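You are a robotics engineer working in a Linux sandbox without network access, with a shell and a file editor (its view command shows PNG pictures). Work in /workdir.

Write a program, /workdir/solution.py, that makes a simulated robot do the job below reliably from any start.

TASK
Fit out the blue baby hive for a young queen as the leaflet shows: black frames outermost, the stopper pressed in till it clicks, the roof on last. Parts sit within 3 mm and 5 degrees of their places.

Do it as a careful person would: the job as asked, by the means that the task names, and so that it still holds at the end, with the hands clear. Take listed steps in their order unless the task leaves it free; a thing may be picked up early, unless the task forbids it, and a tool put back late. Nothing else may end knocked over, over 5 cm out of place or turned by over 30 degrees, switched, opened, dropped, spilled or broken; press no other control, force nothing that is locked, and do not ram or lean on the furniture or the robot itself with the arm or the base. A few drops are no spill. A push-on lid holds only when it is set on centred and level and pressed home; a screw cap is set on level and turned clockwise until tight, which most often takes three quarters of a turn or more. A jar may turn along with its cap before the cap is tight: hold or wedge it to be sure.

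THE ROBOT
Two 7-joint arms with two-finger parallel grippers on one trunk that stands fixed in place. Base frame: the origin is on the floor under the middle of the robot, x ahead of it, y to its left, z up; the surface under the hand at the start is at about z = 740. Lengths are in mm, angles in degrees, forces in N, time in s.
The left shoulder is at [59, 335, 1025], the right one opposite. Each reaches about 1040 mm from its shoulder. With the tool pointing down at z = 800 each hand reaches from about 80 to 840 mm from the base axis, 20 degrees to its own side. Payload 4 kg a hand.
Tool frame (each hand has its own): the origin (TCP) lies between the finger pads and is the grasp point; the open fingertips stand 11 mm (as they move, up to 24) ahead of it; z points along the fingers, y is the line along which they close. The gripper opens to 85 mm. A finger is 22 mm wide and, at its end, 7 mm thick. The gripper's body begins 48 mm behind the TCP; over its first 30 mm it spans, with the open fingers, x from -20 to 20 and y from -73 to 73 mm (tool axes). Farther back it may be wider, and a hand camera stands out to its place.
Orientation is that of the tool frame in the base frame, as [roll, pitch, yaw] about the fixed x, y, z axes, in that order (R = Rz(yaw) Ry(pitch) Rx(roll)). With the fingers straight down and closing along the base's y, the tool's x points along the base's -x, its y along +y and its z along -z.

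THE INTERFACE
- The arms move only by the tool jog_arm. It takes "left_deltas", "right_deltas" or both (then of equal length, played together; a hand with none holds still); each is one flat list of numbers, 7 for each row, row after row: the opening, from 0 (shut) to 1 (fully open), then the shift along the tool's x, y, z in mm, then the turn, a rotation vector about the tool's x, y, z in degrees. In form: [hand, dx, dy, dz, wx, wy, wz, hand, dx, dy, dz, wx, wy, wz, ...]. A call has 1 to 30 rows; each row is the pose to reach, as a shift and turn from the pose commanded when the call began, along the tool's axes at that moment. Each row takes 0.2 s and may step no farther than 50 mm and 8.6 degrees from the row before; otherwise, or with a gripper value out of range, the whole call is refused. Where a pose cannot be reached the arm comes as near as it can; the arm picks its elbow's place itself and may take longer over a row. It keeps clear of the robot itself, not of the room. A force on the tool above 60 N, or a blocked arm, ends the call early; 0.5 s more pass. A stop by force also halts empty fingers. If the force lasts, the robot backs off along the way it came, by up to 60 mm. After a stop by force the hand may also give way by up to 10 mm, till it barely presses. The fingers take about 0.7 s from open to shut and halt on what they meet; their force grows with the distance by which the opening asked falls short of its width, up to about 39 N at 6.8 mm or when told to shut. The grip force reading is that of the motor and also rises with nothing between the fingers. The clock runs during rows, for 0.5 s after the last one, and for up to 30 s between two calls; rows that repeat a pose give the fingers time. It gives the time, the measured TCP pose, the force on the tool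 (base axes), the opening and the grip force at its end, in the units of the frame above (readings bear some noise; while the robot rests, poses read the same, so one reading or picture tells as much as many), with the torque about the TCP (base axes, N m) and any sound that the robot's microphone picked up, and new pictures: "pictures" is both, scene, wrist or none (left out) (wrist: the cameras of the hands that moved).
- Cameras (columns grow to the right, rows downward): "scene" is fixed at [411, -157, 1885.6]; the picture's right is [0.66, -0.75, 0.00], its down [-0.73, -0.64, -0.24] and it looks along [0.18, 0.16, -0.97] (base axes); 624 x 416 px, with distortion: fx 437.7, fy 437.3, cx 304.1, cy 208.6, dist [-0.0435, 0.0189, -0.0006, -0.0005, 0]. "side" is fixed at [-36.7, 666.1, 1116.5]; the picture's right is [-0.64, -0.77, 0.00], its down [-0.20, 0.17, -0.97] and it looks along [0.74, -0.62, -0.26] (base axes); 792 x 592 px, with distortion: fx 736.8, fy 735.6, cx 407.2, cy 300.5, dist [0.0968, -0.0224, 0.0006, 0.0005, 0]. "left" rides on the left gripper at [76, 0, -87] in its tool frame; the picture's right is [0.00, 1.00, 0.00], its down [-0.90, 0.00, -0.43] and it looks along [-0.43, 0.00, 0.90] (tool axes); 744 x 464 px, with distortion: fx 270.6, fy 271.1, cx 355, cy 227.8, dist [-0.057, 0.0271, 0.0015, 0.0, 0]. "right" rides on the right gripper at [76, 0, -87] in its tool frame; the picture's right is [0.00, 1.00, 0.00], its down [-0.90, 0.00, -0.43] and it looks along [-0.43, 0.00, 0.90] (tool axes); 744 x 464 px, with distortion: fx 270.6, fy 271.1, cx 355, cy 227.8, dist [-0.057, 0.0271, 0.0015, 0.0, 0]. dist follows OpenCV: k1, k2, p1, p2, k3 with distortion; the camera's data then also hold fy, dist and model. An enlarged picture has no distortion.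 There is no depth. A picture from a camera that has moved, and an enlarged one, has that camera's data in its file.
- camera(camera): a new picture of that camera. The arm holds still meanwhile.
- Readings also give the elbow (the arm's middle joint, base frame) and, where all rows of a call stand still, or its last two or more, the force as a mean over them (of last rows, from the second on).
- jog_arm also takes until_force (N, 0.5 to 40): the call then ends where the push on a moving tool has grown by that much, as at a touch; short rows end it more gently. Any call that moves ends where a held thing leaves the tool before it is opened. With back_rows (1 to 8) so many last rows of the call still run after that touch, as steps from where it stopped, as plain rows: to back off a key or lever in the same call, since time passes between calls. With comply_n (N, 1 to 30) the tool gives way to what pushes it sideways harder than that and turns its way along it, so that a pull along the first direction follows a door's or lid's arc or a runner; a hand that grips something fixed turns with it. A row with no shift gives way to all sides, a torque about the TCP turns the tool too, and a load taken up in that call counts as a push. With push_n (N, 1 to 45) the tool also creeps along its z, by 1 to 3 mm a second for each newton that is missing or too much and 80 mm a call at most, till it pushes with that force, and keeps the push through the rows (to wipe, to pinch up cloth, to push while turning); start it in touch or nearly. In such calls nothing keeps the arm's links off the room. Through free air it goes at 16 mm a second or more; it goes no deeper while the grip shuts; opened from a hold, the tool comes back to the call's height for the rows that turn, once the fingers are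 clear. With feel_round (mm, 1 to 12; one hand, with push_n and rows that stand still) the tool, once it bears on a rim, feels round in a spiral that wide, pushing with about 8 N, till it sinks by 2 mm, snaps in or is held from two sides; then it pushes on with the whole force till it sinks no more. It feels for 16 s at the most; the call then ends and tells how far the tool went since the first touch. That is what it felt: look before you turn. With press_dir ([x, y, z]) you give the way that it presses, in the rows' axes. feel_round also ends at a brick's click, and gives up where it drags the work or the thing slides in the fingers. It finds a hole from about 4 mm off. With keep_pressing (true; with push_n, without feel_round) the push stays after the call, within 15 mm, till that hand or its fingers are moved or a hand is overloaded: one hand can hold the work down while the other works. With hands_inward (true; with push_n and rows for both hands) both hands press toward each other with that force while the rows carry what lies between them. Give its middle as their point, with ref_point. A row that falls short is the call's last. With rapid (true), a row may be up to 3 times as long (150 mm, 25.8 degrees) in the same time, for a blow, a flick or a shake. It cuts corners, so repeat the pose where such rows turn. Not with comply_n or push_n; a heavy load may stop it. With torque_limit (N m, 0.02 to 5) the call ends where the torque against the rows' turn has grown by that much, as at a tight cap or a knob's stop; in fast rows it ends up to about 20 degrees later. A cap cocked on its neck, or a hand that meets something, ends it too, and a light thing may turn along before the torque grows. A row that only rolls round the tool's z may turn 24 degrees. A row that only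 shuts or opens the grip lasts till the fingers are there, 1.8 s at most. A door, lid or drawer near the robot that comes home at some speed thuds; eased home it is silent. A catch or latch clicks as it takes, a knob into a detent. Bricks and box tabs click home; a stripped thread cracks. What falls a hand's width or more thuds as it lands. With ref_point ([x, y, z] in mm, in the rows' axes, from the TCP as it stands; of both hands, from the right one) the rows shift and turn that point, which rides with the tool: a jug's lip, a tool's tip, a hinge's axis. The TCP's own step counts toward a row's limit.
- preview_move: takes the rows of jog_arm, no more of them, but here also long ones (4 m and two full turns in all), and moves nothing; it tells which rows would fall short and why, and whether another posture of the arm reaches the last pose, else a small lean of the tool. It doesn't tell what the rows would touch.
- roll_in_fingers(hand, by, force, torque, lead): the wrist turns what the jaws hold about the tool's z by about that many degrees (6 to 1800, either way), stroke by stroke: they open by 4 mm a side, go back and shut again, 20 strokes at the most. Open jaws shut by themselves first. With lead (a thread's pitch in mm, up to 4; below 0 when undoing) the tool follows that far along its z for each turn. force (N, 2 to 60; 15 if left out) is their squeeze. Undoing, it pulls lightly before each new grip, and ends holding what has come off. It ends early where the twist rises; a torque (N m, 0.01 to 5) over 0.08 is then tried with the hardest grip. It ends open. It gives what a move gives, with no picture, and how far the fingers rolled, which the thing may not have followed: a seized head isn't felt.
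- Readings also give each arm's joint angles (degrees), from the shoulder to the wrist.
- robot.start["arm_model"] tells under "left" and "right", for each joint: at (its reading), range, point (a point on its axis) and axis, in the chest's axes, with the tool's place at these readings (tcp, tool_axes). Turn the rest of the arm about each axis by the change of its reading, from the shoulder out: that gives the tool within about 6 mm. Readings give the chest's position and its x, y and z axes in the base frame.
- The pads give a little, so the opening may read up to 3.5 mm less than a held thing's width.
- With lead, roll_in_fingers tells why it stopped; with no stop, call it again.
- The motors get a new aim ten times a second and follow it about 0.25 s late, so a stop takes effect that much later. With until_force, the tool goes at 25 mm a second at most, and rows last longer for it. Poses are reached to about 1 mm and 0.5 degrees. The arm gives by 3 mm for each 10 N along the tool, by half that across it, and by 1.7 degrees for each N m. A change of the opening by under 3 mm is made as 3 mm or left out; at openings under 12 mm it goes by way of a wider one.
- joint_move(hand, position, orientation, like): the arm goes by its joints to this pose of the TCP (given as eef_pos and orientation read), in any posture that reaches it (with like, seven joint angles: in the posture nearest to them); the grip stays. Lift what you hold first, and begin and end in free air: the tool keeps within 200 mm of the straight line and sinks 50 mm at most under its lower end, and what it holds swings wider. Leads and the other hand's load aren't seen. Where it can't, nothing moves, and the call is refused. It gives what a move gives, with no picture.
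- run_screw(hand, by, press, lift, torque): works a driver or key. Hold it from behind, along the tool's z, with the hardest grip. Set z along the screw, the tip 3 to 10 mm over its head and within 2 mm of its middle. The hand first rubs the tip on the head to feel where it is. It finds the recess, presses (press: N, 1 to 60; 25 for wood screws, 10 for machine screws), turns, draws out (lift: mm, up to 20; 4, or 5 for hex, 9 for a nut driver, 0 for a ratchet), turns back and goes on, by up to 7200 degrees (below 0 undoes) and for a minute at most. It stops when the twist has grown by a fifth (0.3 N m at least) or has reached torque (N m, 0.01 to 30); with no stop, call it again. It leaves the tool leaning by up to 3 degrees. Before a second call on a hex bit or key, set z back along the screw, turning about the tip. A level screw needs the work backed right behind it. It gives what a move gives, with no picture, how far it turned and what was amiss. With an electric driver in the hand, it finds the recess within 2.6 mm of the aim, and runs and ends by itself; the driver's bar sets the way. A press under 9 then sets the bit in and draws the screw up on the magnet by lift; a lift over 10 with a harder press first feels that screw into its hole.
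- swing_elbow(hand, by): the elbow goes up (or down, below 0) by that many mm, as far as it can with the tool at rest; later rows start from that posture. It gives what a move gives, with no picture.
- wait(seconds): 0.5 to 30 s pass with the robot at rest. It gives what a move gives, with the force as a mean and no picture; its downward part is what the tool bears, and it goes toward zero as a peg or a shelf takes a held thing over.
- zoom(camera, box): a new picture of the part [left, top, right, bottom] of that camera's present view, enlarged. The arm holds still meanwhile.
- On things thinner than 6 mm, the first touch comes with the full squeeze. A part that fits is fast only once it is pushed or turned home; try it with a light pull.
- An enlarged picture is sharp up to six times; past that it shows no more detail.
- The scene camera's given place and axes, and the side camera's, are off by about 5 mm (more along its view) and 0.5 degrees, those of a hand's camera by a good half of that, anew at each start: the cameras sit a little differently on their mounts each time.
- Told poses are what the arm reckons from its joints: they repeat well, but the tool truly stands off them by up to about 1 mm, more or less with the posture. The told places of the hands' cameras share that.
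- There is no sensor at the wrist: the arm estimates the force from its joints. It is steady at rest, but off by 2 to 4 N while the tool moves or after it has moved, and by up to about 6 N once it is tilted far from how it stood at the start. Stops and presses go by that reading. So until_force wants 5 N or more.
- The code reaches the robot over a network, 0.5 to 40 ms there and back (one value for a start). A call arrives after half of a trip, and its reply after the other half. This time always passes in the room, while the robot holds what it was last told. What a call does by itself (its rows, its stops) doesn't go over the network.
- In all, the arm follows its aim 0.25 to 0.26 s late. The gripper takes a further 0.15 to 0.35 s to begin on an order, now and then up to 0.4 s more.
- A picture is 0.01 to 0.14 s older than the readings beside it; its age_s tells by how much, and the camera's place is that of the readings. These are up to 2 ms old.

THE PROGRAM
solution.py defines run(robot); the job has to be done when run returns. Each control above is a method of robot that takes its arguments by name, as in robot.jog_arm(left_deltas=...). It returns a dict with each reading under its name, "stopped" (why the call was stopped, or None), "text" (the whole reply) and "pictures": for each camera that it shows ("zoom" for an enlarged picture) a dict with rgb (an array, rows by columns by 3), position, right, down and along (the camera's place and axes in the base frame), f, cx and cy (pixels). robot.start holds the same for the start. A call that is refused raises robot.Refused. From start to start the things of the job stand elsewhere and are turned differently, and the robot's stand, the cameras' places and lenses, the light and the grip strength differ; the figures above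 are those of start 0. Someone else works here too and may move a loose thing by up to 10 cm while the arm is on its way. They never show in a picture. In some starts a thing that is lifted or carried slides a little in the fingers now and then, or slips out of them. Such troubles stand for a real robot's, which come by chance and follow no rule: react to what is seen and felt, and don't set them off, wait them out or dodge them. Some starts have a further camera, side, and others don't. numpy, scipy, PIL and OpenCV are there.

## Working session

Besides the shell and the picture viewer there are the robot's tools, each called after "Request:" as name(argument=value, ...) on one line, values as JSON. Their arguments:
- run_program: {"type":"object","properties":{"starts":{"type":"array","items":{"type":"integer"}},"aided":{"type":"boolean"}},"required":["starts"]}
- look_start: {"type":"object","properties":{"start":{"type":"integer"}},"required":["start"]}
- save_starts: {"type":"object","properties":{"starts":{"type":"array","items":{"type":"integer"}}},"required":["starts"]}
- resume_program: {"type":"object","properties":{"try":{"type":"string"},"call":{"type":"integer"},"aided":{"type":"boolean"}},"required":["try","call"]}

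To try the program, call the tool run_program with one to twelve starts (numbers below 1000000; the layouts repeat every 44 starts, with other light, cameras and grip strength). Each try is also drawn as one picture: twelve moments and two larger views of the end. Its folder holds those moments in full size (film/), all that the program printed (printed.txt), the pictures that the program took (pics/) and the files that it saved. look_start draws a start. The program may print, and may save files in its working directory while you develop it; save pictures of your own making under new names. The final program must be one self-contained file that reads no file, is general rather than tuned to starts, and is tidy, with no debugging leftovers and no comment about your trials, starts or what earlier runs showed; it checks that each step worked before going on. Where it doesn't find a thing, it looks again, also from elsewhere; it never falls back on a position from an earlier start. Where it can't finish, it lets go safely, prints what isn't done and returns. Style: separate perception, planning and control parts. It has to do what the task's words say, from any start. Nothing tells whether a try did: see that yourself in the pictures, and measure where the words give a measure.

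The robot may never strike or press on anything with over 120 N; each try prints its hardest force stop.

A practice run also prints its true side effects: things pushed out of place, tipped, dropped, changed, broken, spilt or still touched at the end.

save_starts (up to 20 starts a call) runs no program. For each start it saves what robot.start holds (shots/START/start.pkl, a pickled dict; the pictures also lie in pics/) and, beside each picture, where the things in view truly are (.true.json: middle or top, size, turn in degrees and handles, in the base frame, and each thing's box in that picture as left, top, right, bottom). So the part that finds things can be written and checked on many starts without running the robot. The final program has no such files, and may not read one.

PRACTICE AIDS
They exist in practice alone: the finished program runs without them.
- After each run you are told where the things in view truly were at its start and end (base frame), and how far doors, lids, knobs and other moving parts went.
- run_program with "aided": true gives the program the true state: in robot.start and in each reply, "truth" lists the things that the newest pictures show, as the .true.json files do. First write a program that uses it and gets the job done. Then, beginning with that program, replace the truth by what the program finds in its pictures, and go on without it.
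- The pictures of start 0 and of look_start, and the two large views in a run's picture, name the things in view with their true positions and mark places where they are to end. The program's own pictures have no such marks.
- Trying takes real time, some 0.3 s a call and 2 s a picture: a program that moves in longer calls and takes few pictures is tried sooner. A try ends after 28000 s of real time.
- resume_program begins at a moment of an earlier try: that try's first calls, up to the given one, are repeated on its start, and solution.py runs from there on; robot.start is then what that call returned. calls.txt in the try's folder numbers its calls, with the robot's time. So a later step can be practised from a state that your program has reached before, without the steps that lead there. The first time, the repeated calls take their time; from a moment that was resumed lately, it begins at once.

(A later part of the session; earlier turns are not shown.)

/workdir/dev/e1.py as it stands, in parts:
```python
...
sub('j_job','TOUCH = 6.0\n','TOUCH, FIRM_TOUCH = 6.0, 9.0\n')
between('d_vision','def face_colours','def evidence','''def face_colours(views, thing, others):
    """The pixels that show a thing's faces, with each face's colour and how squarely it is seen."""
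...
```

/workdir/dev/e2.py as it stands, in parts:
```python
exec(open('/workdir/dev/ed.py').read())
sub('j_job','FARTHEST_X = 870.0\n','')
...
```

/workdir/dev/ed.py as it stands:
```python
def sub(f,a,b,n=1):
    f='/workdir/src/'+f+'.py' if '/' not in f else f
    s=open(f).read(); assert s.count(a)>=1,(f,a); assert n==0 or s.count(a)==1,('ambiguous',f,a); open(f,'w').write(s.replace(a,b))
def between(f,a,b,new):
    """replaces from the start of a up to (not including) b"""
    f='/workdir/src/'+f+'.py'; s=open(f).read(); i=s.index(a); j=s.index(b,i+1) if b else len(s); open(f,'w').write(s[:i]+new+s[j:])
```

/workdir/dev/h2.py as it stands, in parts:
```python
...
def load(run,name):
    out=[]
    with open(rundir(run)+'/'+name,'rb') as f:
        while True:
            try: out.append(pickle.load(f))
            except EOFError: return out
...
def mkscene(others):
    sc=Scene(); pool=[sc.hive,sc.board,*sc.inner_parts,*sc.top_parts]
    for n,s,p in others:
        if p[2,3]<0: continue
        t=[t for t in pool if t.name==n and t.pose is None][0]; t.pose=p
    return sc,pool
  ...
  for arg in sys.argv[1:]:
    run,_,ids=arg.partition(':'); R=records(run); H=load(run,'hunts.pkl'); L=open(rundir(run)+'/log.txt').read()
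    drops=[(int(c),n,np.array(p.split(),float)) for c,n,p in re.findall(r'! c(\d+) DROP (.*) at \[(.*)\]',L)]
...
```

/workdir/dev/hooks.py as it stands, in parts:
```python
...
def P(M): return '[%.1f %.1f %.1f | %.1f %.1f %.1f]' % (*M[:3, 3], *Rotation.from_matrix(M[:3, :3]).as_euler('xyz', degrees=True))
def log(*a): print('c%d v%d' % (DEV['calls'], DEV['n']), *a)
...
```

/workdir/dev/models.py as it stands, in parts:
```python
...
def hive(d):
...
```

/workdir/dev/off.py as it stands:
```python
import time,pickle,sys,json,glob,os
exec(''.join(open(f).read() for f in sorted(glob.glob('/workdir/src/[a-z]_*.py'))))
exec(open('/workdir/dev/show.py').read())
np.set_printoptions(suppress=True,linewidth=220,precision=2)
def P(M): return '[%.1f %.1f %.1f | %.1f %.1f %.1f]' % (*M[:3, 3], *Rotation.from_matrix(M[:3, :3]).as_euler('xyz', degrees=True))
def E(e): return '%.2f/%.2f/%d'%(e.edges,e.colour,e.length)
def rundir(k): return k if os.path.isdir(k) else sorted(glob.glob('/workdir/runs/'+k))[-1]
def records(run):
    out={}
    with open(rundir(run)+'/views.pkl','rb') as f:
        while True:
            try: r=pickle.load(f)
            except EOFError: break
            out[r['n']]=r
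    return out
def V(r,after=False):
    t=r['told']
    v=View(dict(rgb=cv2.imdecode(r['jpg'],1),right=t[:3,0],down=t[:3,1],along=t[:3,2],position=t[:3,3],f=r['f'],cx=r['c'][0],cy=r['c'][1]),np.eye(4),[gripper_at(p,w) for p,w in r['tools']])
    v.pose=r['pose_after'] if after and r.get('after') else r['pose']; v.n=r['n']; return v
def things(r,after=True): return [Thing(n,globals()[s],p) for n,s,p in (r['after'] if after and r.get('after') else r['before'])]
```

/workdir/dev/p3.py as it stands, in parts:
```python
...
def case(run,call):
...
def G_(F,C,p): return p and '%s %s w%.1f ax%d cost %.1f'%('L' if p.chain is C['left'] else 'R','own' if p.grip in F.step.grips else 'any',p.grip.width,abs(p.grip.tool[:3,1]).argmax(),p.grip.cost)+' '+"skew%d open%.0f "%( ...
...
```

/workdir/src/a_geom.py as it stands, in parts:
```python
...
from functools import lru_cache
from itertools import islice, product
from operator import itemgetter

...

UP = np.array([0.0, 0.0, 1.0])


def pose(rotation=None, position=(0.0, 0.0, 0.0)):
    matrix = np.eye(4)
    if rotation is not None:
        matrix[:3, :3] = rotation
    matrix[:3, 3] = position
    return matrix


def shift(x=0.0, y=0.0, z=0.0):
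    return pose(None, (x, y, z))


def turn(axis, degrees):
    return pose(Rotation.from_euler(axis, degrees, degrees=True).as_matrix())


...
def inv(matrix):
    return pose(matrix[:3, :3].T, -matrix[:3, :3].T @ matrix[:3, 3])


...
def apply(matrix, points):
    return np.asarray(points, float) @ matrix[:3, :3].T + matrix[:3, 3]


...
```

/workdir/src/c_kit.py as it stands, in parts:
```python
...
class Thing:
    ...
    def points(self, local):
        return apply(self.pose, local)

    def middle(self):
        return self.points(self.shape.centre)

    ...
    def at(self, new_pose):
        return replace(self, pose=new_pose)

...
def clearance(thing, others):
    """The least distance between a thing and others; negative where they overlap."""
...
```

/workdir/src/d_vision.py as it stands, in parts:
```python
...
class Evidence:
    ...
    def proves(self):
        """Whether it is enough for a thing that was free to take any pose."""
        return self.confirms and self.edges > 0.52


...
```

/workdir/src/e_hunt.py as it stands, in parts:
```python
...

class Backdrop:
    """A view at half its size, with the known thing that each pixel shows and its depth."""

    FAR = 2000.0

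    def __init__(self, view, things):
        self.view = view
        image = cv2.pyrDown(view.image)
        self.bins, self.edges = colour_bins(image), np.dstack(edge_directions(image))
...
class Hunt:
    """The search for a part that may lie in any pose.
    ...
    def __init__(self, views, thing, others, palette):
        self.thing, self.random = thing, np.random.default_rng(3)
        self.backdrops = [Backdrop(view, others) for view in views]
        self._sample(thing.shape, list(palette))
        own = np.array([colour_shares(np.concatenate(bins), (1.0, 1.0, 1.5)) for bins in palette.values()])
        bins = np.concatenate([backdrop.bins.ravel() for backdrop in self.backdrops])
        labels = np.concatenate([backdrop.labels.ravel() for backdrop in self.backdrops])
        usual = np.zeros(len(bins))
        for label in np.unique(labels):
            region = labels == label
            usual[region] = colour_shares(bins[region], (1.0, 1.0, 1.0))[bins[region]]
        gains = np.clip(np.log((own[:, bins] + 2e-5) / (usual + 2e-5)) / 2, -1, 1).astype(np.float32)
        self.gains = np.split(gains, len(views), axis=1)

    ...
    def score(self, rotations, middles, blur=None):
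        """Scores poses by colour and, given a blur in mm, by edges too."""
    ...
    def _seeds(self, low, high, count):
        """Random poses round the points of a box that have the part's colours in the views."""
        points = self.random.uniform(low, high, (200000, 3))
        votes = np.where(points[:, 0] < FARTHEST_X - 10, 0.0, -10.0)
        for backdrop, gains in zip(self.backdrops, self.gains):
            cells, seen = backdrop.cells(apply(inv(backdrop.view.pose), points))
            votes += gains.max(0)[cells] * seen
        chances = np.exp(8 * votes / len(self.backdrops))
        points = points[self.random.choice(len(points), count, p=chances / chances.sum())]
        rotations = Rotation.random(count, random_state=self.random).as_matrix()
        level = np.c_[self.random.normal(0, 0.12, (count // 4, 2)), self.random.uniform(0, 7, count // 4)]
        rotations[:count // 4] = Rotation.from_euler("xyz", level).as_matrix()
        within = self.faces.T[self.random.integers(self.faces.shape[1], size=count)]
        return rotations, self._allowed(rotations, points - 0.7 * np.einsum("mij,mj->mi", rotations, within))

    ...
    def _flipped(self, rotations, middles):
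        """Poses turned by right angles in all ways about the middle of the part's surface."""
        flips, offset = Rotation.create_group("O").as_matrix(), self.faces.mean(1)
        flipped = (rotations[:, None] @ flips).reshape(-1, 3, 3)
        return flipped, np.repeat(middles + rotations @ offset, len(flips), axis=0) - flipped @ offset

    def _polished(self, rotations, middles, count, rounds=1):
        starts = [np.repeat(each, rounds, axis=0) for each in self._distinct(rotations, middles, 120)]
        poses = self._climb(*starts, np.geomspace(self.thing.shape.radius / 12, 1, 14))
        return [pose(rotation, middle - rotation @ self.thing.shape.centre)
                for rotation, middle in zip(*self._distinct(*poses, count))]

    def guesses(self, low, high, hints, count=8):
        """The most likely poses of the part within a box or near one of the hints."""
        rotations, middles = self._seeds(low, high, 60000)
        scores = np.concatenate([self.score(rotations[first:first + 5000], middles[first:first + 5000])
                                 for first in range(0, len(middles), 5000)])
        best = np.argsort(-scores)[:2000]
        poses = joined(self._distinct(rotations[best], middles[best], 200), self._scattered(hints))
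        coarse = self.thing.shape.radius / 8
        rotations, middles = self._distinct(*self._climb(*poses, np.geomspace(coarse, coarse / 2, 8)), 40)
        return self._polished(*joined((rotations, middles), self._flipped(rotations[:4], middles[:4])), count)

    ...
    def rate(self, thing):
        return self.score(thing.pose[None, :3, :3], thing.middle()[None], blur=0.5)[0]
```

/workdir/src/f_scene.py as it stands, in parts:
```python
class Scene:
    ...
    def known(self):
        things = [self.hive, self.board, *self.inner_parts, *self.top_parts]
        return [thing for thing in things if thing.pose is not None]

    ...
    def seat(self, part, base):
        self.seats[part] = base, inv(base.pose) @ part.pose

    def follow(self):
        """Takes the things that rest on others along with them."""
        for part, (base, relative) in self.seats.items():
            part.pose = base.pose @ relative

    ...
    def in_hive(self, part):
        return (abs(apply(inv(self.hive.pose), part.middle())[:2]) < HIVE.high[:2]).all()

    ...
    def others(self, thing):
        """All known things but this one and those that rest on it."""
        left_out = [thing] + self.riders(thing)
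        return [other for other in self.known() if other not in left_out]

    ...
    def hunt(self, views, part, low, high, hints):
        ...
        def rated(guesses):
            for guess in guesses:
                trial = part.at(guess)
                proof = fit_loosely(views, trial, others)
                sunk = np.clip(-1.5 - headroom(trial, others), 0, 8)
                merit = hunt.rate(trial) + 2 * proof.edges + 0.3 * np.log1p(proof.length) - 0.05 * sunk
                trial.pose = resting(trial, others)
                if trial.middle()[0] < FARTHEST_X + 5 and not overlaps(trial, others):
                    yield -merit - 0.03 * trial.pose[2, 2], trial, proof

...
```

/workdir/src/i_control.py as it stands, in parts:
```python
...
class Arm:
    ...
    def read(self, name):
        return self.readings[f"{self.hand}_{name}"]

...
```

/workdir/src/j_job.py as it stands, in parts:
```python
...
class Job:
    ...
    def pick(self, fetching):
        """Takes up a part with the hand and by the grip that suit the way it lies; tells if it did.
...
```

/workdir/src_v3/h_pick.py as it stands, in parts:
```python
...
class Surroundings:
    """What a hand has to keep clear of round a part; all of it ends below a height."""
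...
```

```bash
cd /workdir; cat > dev/e3.py <<'E'
exec(open('/workdir/dev/ed.py').read())
between('e_hunt','        level = np.c_[','        within =','''        level = np.c_[self.random.normal(0, 0.12, (count // 2, 2)), self.random.uniform(0, 7, count // 2)]
        rotations[:count // 2] = Rotation.from_euler("xyz", level).as_matrix()
        rotations[:count // 3] @= RIGHT_TURNS[self.random.integers(len(RIGHT_TURNS), size=count // 3)]
''')
between('e_hunt','        flips, offset =','    def _polished','''        offset, flipped = self.faces.mean(1), (rotations[:, None] @ RIGHT_TURNS).reshape(-1, 3, 3)
        return flipped, np.repeat(middles + rotations @ offset, len(RIGHT_TURNS), axis=0) - flipped @ offset

''')
sub('a_geom','UP = np.array([0.0, 0.0, 1.0])\n','UP = np.array([0.0, 0.0, 1.0])\nRIGHT_TURNS = Rotation.create_group("O").as_matrix()\n')
sub('d_vision','self.edges > 0.52','self.edges > 0.55')
E
python3 dev/e3.py; export OMP_NUM_THREADS=1 OPENBLAS_NUM_THREADS=1; (python3 dev/h2.py 025_start4:279,283,25,232,311 025_start9:159,131,238,348 > h_a.txt 2>&1 &) ; python3 dev/h2.py 025_start1:22,26,30,34,38,166,198,125,224; cat h_a.txt;  cat dev/p3.py; grep '^!' runs/025_start9/log.txt | cut -c1-200 | sed -n 8,70p;  grep '^!' runs/025_start7/log.txt | cut -c1-200 | head -50
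```

```text
start1 22 queen ex tilt 21 9s e0.6 l21 0.87/1.00/2610 | e0.7 l21 0.86/1.00/2607 | e1.9 l159 0.72/0.87/2859
start1 26 queen ex tilt 21 10s e216.5 l91 0.45/0.53/2910 | e216.3 l5 0.46/0.86/3108 | e223.3 l168 0.46/1.00/3405
start1 30 queen ex tilt 21 9s e0.8 l20 0.86/1.00/2619 | e2.0 l23 0.81/1.00/2682 | e2.6 l159 0.73/0.83/2871
start1 34 queen ex tilt 21 9s e216.9 l6 0.44/0.86/3102 | e223.0 l90 0.40/0.64/3042 | e213.8 l85 0.43/0.93/2787
start1 38 queen ex tilt 21 8s e213.5 l91 0.46/1.00/2157 | e215.6 l143 0.41/0.87/2079 | e207.3 l38 0.43/0.97/2046
start1 125 black fr tilt 0 8s e0.6 l1 0.75/0.96/2355 | e0.7 l1 0.76/0.96/2355 | e3.2 l179 0.53/0.95/3207
start1 166 comb fra tilt 90 9s e135.3 l96 0.40/0.87/1881 | e136.9 l89 0.38/0.84/1581 | e58.3 l163 0.30/0.94/2526
start1 198 comb fra tilt 90 9s e1.0 l90 0.79/0.99/4242 | e1.0 l90 0.79/0.99/4305 | e0.8 l90 0.58/0.92/4227
start1 224 black fr tilt 180 7s e1.4 l180 0.74/0.98/3237 | e1.3 l180 0.74/0.97/3249 | e3.2 l90 0.61/0.98/2655
start4 25 queen ex tilt 85 8s e0.9 l84 0.95/1.00/2823 | e0.8 l84 0.94/1.00/2826 | e0.8 l96 0.74/1.00/2784
start4 232 comb fra tilt 90 9s e1.6 l90 0.74/0.97/3426 | e1.6 l90 0.74/1.00/3429 | e5.1 l91 0.49/0.99/3552
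start4 279 black fr tilt 90 8s e58.7 l169 0.43/0.93/3534 | e13.5 l89 0.44/0.94/3774 | e57.7 l166 0.37/0.92/3522
start4 283 black fr tilt 90 8s e57.6 l169 0.40/0.93/3468 | e58.5 l12 0.42/0.93/2694 | e56.3 l170 0.35/0.92/3408
start4 311 entrance tilt 70 8s e2.6 l67 0.65/0.75/1365 | e2.7 l67 0.65/0.74/1341 | e24.8 l68 0.44/0.72/1774
start9 131 comb fra tilt 83 8s e1.1 l83 0.71/0.98/2607 | e1.4 l83 0.71/0.98/2586 | e3.4 l173 0.55/0.98/3057
start9 159 comb fra tilt 0 8s e7.5 l180 0.60/0.94/2823 | e2.2 l4 0.72/0.95/1947 | e1.6 l3 0.70/0.94/1845
start9 238 comb fra tilt 90 9s e1.1 l90 0.82/0.95/2634 | e1.2 l90 0.82/0.97/2628 | e1.5 l91 0.61/0.91/2430
start9 348 roof tilt 33 10s e1.6 l33 0.70/0.98/8488 | e1.3 l33 0.72/1.00/8400 | e18.8 l149 0.49/0.86/11380
"""p3.py run:call,call : replays plans"""
exec(open('/workdir/dev/h2.py').read().split("if __name__")[0])
def chains(run):
    st=eval(open(sorted(glob.glob(rundir(run)+'/state_*.txt'))[0]).read())
    chest=shift(0,0,1025)
    return {h:Chain(st['start']['arm_model'][h],chest) for h in ('left','right')}
def case(run,call):
    p=[p for p in load(run,'plans.pkl') if p['call']==call][-1]; C=chains(run)
    others=[x for x in p['things'] if not np.allclose(x[2],p['part'])]
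    sc=Scene(); steps=leaflet(sc); step=steps[p['step']]; part=step.part; part.pose=p['part']
    pool=[sc.hive,sc.board,*sc.inner_parts,*sc.top_parts]
    for n,s,q in others:
        if q[2,3]>0: [t for t in pool if t.name==n and t.pose is None][0].pose=q
    ch=(C['right'],C['left']) if part in sc.top_parts else (C['left'],C['right'])
    sc.table.pose=p.get("table",sc.table.pose); F=Fetching(step,ch); return sc,F,p,C
def G_(F,C,p): return p and '%s %s w%.1f ax%d cost %.1f'%('L' if p.chain is C['left'] else 'R','own' if p.grip in F.step.grips else 'any',p.grip.width,abs(p.grip.tool[:3,1]).argmax(),p.grip.cost)+' '+"skew%d open%.0f "%(p.skew,p.opening)+P(p.tool(F.part.pose))
if __name__=='__main__':
  for arg in sys.argv[1:]:
    run,_,ids=arg.partition(':')
    for call in (map(int,ids.split(',')) if ids else [p['call'] for p in load(run,'plans.pkl')]):
        sc,F,p,C=case(run,call); t0=time.time(); r=F.pick(Surroundings(F.part,sc.others(F.part),sc.table,p["height"]))
        print(run[4:],call,F.part.name,'inhive',apply(inv(sc.hive.pose),F.part.middle()).round(),'lean %.0f'%lean_of(F.part.pose),'->',G_(F,C,r),'%.1fs'%(time.time()-t0),flush=True)
! meet c175 v42 w4.0 ax0
! RECOVERED queen excluder
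! c241 DROP feeder at [617. 388. 929.]
! located c271 v65 feeder [614. 392. 797.] lean 0 err 1.9 tilt 0
! RECOVERED feeder
! c366 DROP fondant block at [648. 126. 916.]
! located c394 v99 fondant block [645. 148. 785.] lean 180 err 1.9 tilt 0
! RECOVERED fondant block
! c486 DROP comb frame at [729. 115. 923.]
! located c516 v135 comb frame [787. 125. 788.] lean 83 err 1.6 tilt 83
! plan L any w18.0 ax0 cost 19.7 skew0 open26
! meet c538 v140 w18.0 ax0
! RECOVERED comb frame
! c608 DROP comb frame at [730.  75. 923.]
! located c638 v163 comb frame [746. 121. 782.] lean 1 err 1.1 tilt 0
! plan R any w10.6 ax2 cost 16.3 skew10 open33
! take_up failed c662
! plan L any w10.6 ax2 cost 25.1 skew0 open25
! located c694 v176 comb frame [745. 121. 782.] lean 1 err 1.4 tilt 0
! plan L any w10.6 ax2 cost 25.1 skew5 open43
! located c726 v186 comb frame [746. 121. 783.] lean 1 err 1.3 tilt 0
! plan L any w10.6 ax2 cost 25.1 skew5 open43
! located c755 v195 comb frame [745. 121. 782.] lean 1 err 1.5 tilt 0
! plan R any w10.6 ax2 cost 16.3 skew10 open33
! take_up failed c780
! plan L any w10.6 ax2 cost 25.1 skew0 open25
! located c812 v208 comb frame [745. 121. 782.] lean 0 err 1.0 tilt 0
! plan L any w10.6 ax2 cost 25.1 skew5 open43
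! located c841 v217 comb frame [745. 121. 782.] lean 1 err 1.3 tilt 0
! plan L any w10.6 ax2 cost 25.1 skew5 open43
! located c870 v226 comb frame [745. 121. 782.] lean 1 err 1.3 tilt 0
! plan L any w10.6 ax2 cost 25.1 skew5 open43
! take_up failed c886
! plan R any w18.0 ax0 cost 23.3 skew0 open32
! take_up failed c906
! c906 the comb frame could not be picked up
! SKIPPING comb frame
! c930 DROP comb frame at [737.  73. 925.]
! located c960 v242 comb frame [843.  28. 749.] lean 90 err 1.2 tilt 90
! plan None
! drag c966 ('R', '[873.3 33.1 782.0 | 180.0 -50.0 60.0]', array([ -0., -15.,   0.])) 3s
! located c1003 v252 comb frame [843.  14. 749.] lean 90 err 1.3 tilt 90
! plan None
! drag c1009 None 5s
! c1009 the comb frame lies out of the hands' reach
! SKIPPING comb frame
! stock again c1054 left
! c1105 DROP vent slide at [620. -72. 907.]
! located c1136 v289 vent slide [ 608. -205.  754.] lean 39 err 1.5 tilt 42
! plan R any w40.0 ax0 cost 18.0 skew0 open54
! meet c1159 v294 w12.0 ax0
! RECOVERED vent slide
! c1234 DROP inner cover at [ 602. -286.  891.]
! located c1266 v319 inner cover [ 594. -303.  759.] lean 1 err 1.4 tilt 0
! RECOVERED inner cover
! c1359 DROP roof at [719. -79. 924.]
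! located c1388 v352 roof [ 759. -188.  845.] lean 33 err 1.7 tilt 33
! plan R own w18.0 ax1 cost 1.5 skew7 open50
! RECOVERED roof
! inspect True fondant block [-1.35  1.89 -0.45 -0.19  0.54 -0.38]
! c193 DROP fondant block at [681. -84. 916.]
! located c225 v62 fondant block [685. -67. 761.] lean 90 err 1.2 tilt 90
! plan None
! hive nearer [-90.   0.]
! located c318 v87 fondant block [601. -67. 761.] lean 90 err 0.7 tilt 90
! plan None
! hive nearer [0. 0.]
! drag c324 ('L', '[601.9 -52.0 794.9 | 180.0 0.0 15.0]', array([-0., 60.,  0.])) 3s
! located c356 v97 fondant block [601.  -8. 762.] lean 89 err 2.1 tilt 90
! plan None
! hive nearer [0. 0.]
! drag c362 ('L', '[614.0 -14.1 796.2 | 180.0 0.0 -15.0]', array([-0., 30., -0.])) 2s
! located c394 v107 fondant block [601.  22. 761.] lean 90 err 1.3 tilt 90
! plan None
! hive nearer [0. 0.]
! drag c400 ('L', '[612.7 16.3 795.5 | 180.0 0.0 -15.0]', array([  0., -15.,  -0.])) 2s
! located c432 v117 fondant block [601.   7. 762.] lean 90 err 2.1 tilt 90
! plan None
! hive nearer [0. 0.]
! drag c438 ('L', '[615.8 8.0 799.6 | 180.0 -20.0 30.0]', array([-0., 15.,  0.])) 2s
! located c470 v127 fondant block [600.  23. 761.] lean 90 err 1.3 tilt 90
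! plan None
! hive nearer [0. 0.]
! drag c476 ('L', '[620.0 10.8 797.4 | 180.0 -10.0 0.0]', array([  0., -15.,  -0.])) 1s
! located c508 v137 fondant block [600.   7. 761.] lean 90 err 1.6 tilt 90
! plan None
! hive nearer [0. 0.]
! drag c514 ('L', '[615.2 8.4 798.6 | 180.0 -20.0 30.0]', array([-0., 15.,  0.])) 2s
! located c546 v147 fondant block [599.  23. 762.] lean 89 err 1.7 tilt 90
! plan None
! hive nearer [0. 0.]
! drag c552 ('L', '[599.2 6.1 797.1 | 180.0 -10.0 0.0]', array([  0., -15.,  -0.])) 2s
! located c584 v157 fondant block [600.   8. 761.] lean 90 err 1.2 tilt 90
! plan None
! hive nearer [0. 0.]
! drag c590 ('L', '[615.2 9.0 798.1 | 180.0 -20.0 30.0]', array([-0., 15., -0.])) 2s
! located c622 v167 fondant block [599.  24. 762.] lean 89 err 2.6 tilt 90
! plan None
! hive nearer [0. 0.]
! drag c628 ('L', '[608.7 -3.0 796.4 | 180.0 0.0 -15.0]', array([-0., 15.,  0.])) 1s
! located c660 v177 fondant block [599.  39. 760.] lean 90 err 1.0 tilt 90
! c660 the fondant block could not be picked up
! SKIPPING fondant block
! inspect True black frame [-0.3  -0.42  8.94  0.44  0.35 -0.  ]
! plan L own w18.0 ax0 cost 0.0 skew12 open50
! take_up failed c727
! plan L own w18.0 ax0 cost 1.5 skew4 open50
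! take_up failed c741
! plan L own w18.0 ax0 cost 0.0 skew12 open50
```

```bash
cd /workdir; cat > dev/h3.py <<'E'
"""h3.py run:view:truthview : scores at the true pose"""
exec(open('/workdir/dev/h2.py').read().split("if __name__")[0])
for arg in sys.argv[1:]:
    run,a,b=arg.split(':'); R=records(run); H=load(run,'hunts.pkl'); h=[h for h in H if h['views'][-1]==int(a)][0]
    sc,pool=mkscene(h['others']); part=[t for t in pool if t.name==h['name'] and t.pose is None][0]
    for c,bb in h['pal'].items(): sc.palettes[part.shape][c].append(bb)
    true=[t for t in things(R[int(b)]) if t.name==part.name and all(np.linalg.norm(o.middle()-t.middle())>8 for o in sc.known() if o.name==part.name)][0]
    views=[V(R[n]) for n in h['views']]; hu=Hunt(views,part,sc.known(),sc.palettes[part.shape])
    rot,mid=hu._seeds(h['low'],h['high'],60000); s=hu.score(rot[:20000],mid[:20000])
    print(arg,{c:len(v) for c,v in h['pal'].items()},'true colour',hu.score(true.pose[None,:3,:3],true.middle()[None]),'edges',[hu.score(true.pose[None,:3,:3],true.middle()[None],blur=x).round(2) for x in (4,2,.5)],'seeds top',np.sort(s)[[-1,-10,-100,-700]],'near',(np.linalg.norm(mid-true.middle(),axis=1)<25).sum())
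    for g in hu.guesses(h['low'],h['high'],h['hints'])[:3]:
        t=part.at(g); print('   ',t.middle().round(),hu.score(t.pose[None,:3,:3],t.middle()[None]).round(2),hu.rate(t).round(2))
    ims=[]
    for bd,g in zip(hu.backdrops,hu.gains):
        ims.append(np.repeat(((g.max(0).reshape(bd.depth.shape)+1)*127).astype(np.uint8)[...,None],3,2))
    cv2.imwrite('/workdir/g%s.png'%a,np.vstack([np.hstack(ims),np.hstack([cv2.pyrDown(v.image)[...,::-1].astype(np.uint8) for v in views])]))
E
python3 dev/h3.py 025_start1:166:202 025_start4:279:287 025_start1:38:42; python3 -c "
import cv2,numpy as np
cv2.imwrite('m.png',np.vstack([cv2.imread('g%d.png'%n) for n in (166,279,38)]))"
```

```text
025_start1:166:202 {'wood': 548, '': 318} true colour [-0.12] edges [array([1.1]), array([0.98]), array([0.81])] seeds top [ 0.16  0.1   0.03 -0.04] near 378
    [700.  64. 860.] [-0.06] 0.43
    [804. 226. 810.] [0.04] 0.34
    [630. -23. 801.] [0.02] 0.32
025_start4:279:287 {'': 222, 'black': 777} true colour [-0.21] edges [array([0.8]), array([0.59]), array([0.49])] seeds top [ 0.08  0.03 -0.02 -0.1 ] near 569
    [702. 220. 791.] [0.02] 0.57
    [702. 215. 791.] [0.05] 0.46
    [700. 222. 794.] [0.06] 0.46
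025_start1:38:42 {'': 362, 'white': 118} true colour [0.4] edges [array([1.34]), array([1.2]), array([1.09])] seeds top [0.44 0.4  0.31 0.2 ] near 2872
    [675. 153. 788.] [0.46] 1.12
    [880.  93. 829.] [0.72] 0.87
    [880.  95. 828.] [0.68] 0.85
```

View /workdir/m.png

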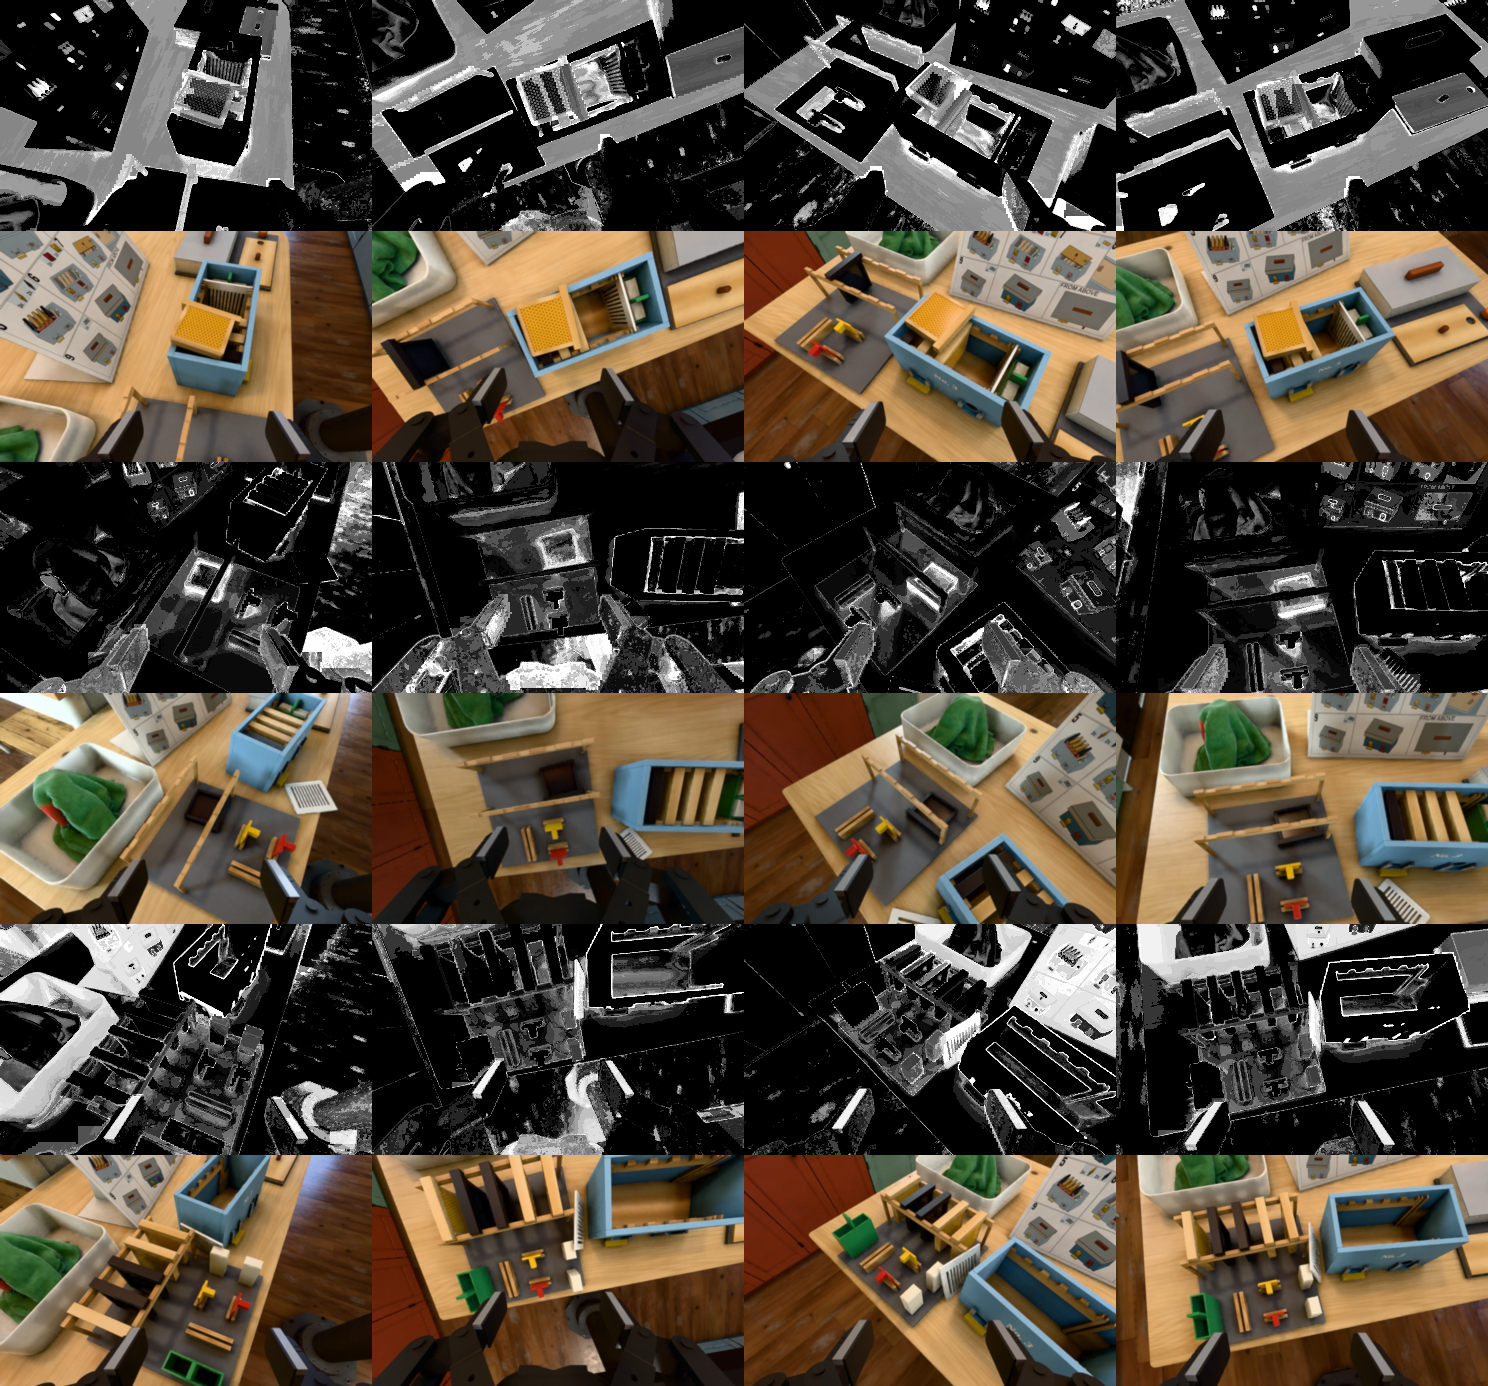

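```bash
cd /workdir; cat > dev/e4.py <<'E'
exec(open('/workdir/dev/ed.py').read())
sub('e_hunt','''        gains = np.clip(np.log((own[:, bins] + 2e-5) / (usual + 2e-5)) / 2, -1, 1).astype(np.float32)
''','''        floors = [[-1.0 if colour else -0.25] for colour in palette]
        gains = np.clip(np.log((own[:, bins] + 2e-5) / (usual + 2e-5)) / 2, floors, 1).astype(np.float32)
''')
sub('e_hunt','''        best = np.argsort(-scores)[:2000]
''','''        best = np.argsort(-scores)
        best = best[places_in_cells(middles[best], 80) < 40][:2000]
''')
sub('e_hunt','''class Backdrop:''','''def places_in_cells(points, size):
    """For each point, how many earlier ones lie in its square of a level grid."""
    counts = defaultdict(count_up)
    return np.array([next(counts[x, y]) for x, y in (points[:, :2] // size).tolist()])


class Backdrop:''')
sub('a_geom','from itertools import islice, product\n','from itertools import count as count_up, islice, product\n')
E
python3 dev/e4.py; export OMP_NUM_THREADS=1 OPENBLAS_NUM_THREADS=1; (python3 dev/h2.py 025_start4:279,283,25,232,311,176,207 025_start9:159,131,238,348,25,285 > h_a.txt 2>&1 &) ; python3 dev/h2.py 025_start1:22,26,30,34,38,166,198,125,224,78,252 025_start3:151,92; cat h_a.txt
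```

```text
start1 22 queen ex tilt 21 8s e0.6 l21 0.87/1.00/2610 | e0.6 l21 0.87/1.00/2610 | e1.6 l159 0.71/0.91/2868
start1 26 queen ex tilt 21 9s e215.9 l93 0.46/0.50/2772 | e217.0 l5 0.43/0.88/3090 | e216.4 l5 0.42/0.88/3117
start1 30 queen ex tilt 21 7s e0.9 l21 0.85/1.00/2616 | e0.7 l21 0.86/1.00/2616 | e1.9 l159 0.72/0.88/2862
start1 34 queen ex tilt 21 9s e217.0 l6 0.44/0.86/3102 | e215.8 l173 0.41/0.58/3027 | e229.6 l145 0.45/0.79/3150
start1 38 queen ex tilt 21 8s e0.4 l21 0.79/0.96/2721 | e6.6 l89 0.64/0.86/2754 | e1.0 l159 0.63/0.64/2757
start1 78 fondant  tilt 90 7s e1.7 l90 0.81/0.98/1284 | e1.8 l90 0.84/0.96/1252 | e9.4 l86 0.55/0.86/1092
start1 125 black fr tilt 0 8s e0.6 l1 0.76/0.96/2352 | e0.8 l1 0.75/0.96/2244 | e3.6 l178 0.49/0.97/3117
start1 166 comb fra tilt 90 8s e241.8 l131 0.30/0.99/3249 | e110.5 l159 0.37/0.86/3027 | e243.9 l98 0.26/0.99/3225
start1 198 comb fra tilt 90 9s e1.0 l90 0.79/0.99/4242 | e1.0 l90 0.79/0.99/4242 | e0.7 l84 0.49/0.87/4386
start1 224 black fr tilt 180 8s e1.4 l180 0.75/0.98/3258 | e1.4 l180 0.74/0.97/3246 | e2.5 l90 0.62/0.99/2652
start1 252 entrance tilt 90 9s e2.0 l87 0.77/0.99/1831 | e2.4 l87 0.77/0.99/1831 | e3.6 l86 0.73/0.98/1842
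start3 92 fondant  tilt 90 7s e1.1 l90 0.85/0.88/1036 | e1.2 l90 0.84/0.89/1076 | e8.8 l76 0.54/0.81/1312
start3 151 black fr tilt 96 8s e1.5 l96 0.84/0.92/3405 | e1.5 l96 0.84/0.95/3402 | e3.1 l88 0.61/0.92/3438
start4 25 queen ex tilt 85 8s e0.8 l84 0.94/0.99/2826 | e0.7 l84 0.94/1.00/2829 | e0.9 l96 0.74/1.00/2784
start4 176 black fr tilt 46 8s e1.1 l46 0.76/0.99/2301 | e1.0 l46 0.76/0.98/2286 | e1.7 l136 0.56/0.94/3054
start4 207 comb fra tilt 0 7s e0.8 l0 0.74/0.97/1950 | e0.8 l1 0.74/0.97/1980 | e0.8 l0 0.74/0.95/1950
start4 232 comb fra tilt 90 8s e1.5 l90 0.74/0.97/3426 | e1.6 l90 0.74/1.00/3429 | e0.9 l92 0.54/0.96/3561
start4 279 black fr tilt 90 8s e0.8 l89 0.72/0.98/3540 | e9.7 l75 0.62/0.97/3507 | e2.4 l104 0.49/0.95/3942
start4 283 black fr tilt 90 8s e0.9 l89 0.73/0.98/3483 | e9.9 l75 0.63/0.97/3513 | e3.8 l104 0.50/0.96/3966
start4 311 entrance tilt 70 8s e2.6 l68 0.64/0.75/1368 | e2.6 l68 0.63/0.75/1369 | e24.9 l67 0.45/0.72/1773
start9 25 queen ex tilt 114 7s e1.6 l114 0.93/1.00/2922 | e1.6 l114 0.93/1.00/2925 | e1.2 l67 0.76/0.94/2877
start9 131 comb fra tilt 83 8s e1.1 l83 0.71/0.98/2607 | e1.1 l83 0.68/0.98/2601 | e6.9 l177 0.56/0.95/3141
start9 159 comb fra tilt 0 7s e7.9 l177 0.58/0.93/2682 | e1.8 l3 0.70/0.94/1842 | e7.7 l177 0.57/0.96/2697
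start9 238 comb fra tilt 90 7s e1.3 l91 0.82/0.95/2643 | e1.2 l90 0.82/0.96/2634 | e1.7 l88 0.62/0.87/2451
start9 285 vent sli tilt 42 9s e2.4 l39 0.80/0.97/1258 | e2.3 l38 0.81/0.98/1249 | e22.3 l38 0.65/0.96/1644
start9 348 roof tilt 33 11s e1.4 l33 0.73/0.99/8412 | e1.7 l33 0.75/1.00/8416 | e19.4 l149 0.49/0.91/11380
```

```bash
cd /workdir; sed -i 's/hunt.rate(trial) + 2 \* proof.edges/hunt.rate(trial) + 3 * proof.edges/' src/f_scene.py; cat > dev/p5.py <<'E'
exec(open('/workdir/dev/p3.py').read().split("\nif __name__")[0])
sc,F,p,C=case('025_start7',318); base=F.part.pose
print(P(sc.hive.pose),P(inv(sc.hive.pose)@base),apply(inv(sc.hive.pose),F.part.middle()))
for dy,dx,yaw in [(0,0,0),(0,-50,0),(10,-50,0),(20,-50,0),(30,-50,0),(40,-50,0),(20,0,0),(20,-50,30),(20,-50,60),(20,-50,90)]:
    m=apply(base,F.part.shape.centre); w=sc.hive.pose[:3,:3]@(dx,dy,0)
    F.part.pose=shift(*(m+w))@turn('z',yaw)@shift(*-m)@base; t0=time.time()
    r=F.pick(Surroundings(F.part,sc.others(F.part),sc.table,p["height"]))
    print(dx,dy,yaw,G_(F,C,r),'%.1f'%(time.time()-t0))
for call in (960,):
  sc,F,p,C=case('025_start9',call); base=sc.hive.pose; print(P(base),P(F.part.pose))
  for t in sc.inner_parts:
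    if t is not F.part and t.pose is not None and sc.in_hive(t): sc.seat(t,sc.hive)
  for dx,dy in [(0,0),(-30,0),(-60,0),(-90,0),(-110,0)]:
    sc.hive.pose=shift(dx,dy)@base; sc.follow(); t0=time.time()
    r=F.pick(Surroundings(F.part,sc.others(F.part),sc.table,p["height"])); print(dx,dy,clearance(sc.hive,sc.others(sc.hive)),G_(F,C,r),'%.1f'%(time.time()-t0))
sc,F,p,C=case('025_start9',638); base=sc.hive.pose; print(P(base),P(F.part.pose))
for t in sc.inner_parts:
    if t is not F.part and t.pose is not None and sc.in_hive(t): sc.seat(t,sc.hive)
for dx,dy in [(0,0),(0,-15),(0,-30),(-50,0),(-90,0)]:
    sc.hive.pose=shift(dx,dy)@base; sc.follow(); t0=time.time()
    r=F.pick(Surroundings(F.part,sc.others(F.part),sc.table,p["height"])); print(dx,dy,clearance(sc.hive,sc.others(sc.hive)),G_(F,C,r),'%.1f'%(time.time()-t0))
E
python3 dev/p5.py
```

```text
[616.2 -36.2 740.0 | -0.0 -0.0 -80.0] [-5.1 -5.3 20.9 | -109.5 -88.5 -94.7] [ 27.7  -20.11  20.61]
0 0 0 None 2.6
-50 0 0 None 3.3
-50 10 0 R any w72.0 ax2 cost 6.1 skew1 open85 [601.1 -15.8 773.7 | -180.0 -1.5 3.8] 4.0
-50 20 0 R any w72.0 ax2 cost 6.1 skew1 open85 [610.9 -14.0 773.7 | -180.0 -1.5 3.8] 3.5
-50 30 0 R any w72.0 ax2 cost 7.4 skew0 open80 [615.0 -10.8 773.5 | -179.5 -1.4 -14.2] 3.8
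-50 40 0 R any w72.0 ax2 cost 20.2 skew0 open80 [614.2 -6.4 773.3 | -179.5 -1.4 -14.2] 3.4
0 20 0 None 2.1
-50 20 30 R any w72.0 ax2 cost 6.1 skew0 open85 [611.0 -14.7 773.7 | -179.5 -1.4 15.8] 3.1
-50 20 60 R any w35.0 ax1 cost 6.2 skew3 open67 [611.3 -14.1 782.7 | -178.6 -0.4 -8.2] 5.4
-50 20 90 R any w35.0 ax1 cost 6.2 skew0 open49 [611.3 -14.6 782.7 | -178.6 0.5 -14.2] 0.3
[712.6 -21.8 740.3 | -0.1 0.0 -94.3] [800.7 29.5 749.5 | -174.7 -89.7 -6.9]
0 0 7.7761383 None 1.6
-30 0 12.007553 None 1.0
-60 0 16.213654 None 1.1
-90 0 20.661545 None 1.0
-110 0 23.858734 None 1.0
[712.6 -21.9 740.1 | -0.1 -0.0 -94.4] [746.2 120.5 739.8 | 0.1 -0.6 -99.2]
0 0 6.0351562 R any w10.6 ax2 cost 16.3 skew10 open33 [679.2 132.2 824.3 | 104.9 0.6 80.8] 2.4
0 -15 20.943789 L own w18.0 ax0 cost 1.5 skew1 open32 [743.8 121.9 839.9 | 169.2 -28.3 11.7] 0.5
0 -30 25.0 L own w18.0 ax0 cost 1.5 skew0 open26 [743.8 121.9 839.9 | 179.3 -30.1 -8.8] 0.4
-50 0 13.188797 L any w18.0 ax0 cost 10.0 skew0 open32 [779.8 116.0 830.7 | 179.4 -15.1 -9.0] 3.6
-90 0 18.981056 L own w18.0 ax0 cost 0.5 skew0 open32 [741.5 122.3 839.6 | 179.3 -35.1 -8.8] 0.2
```

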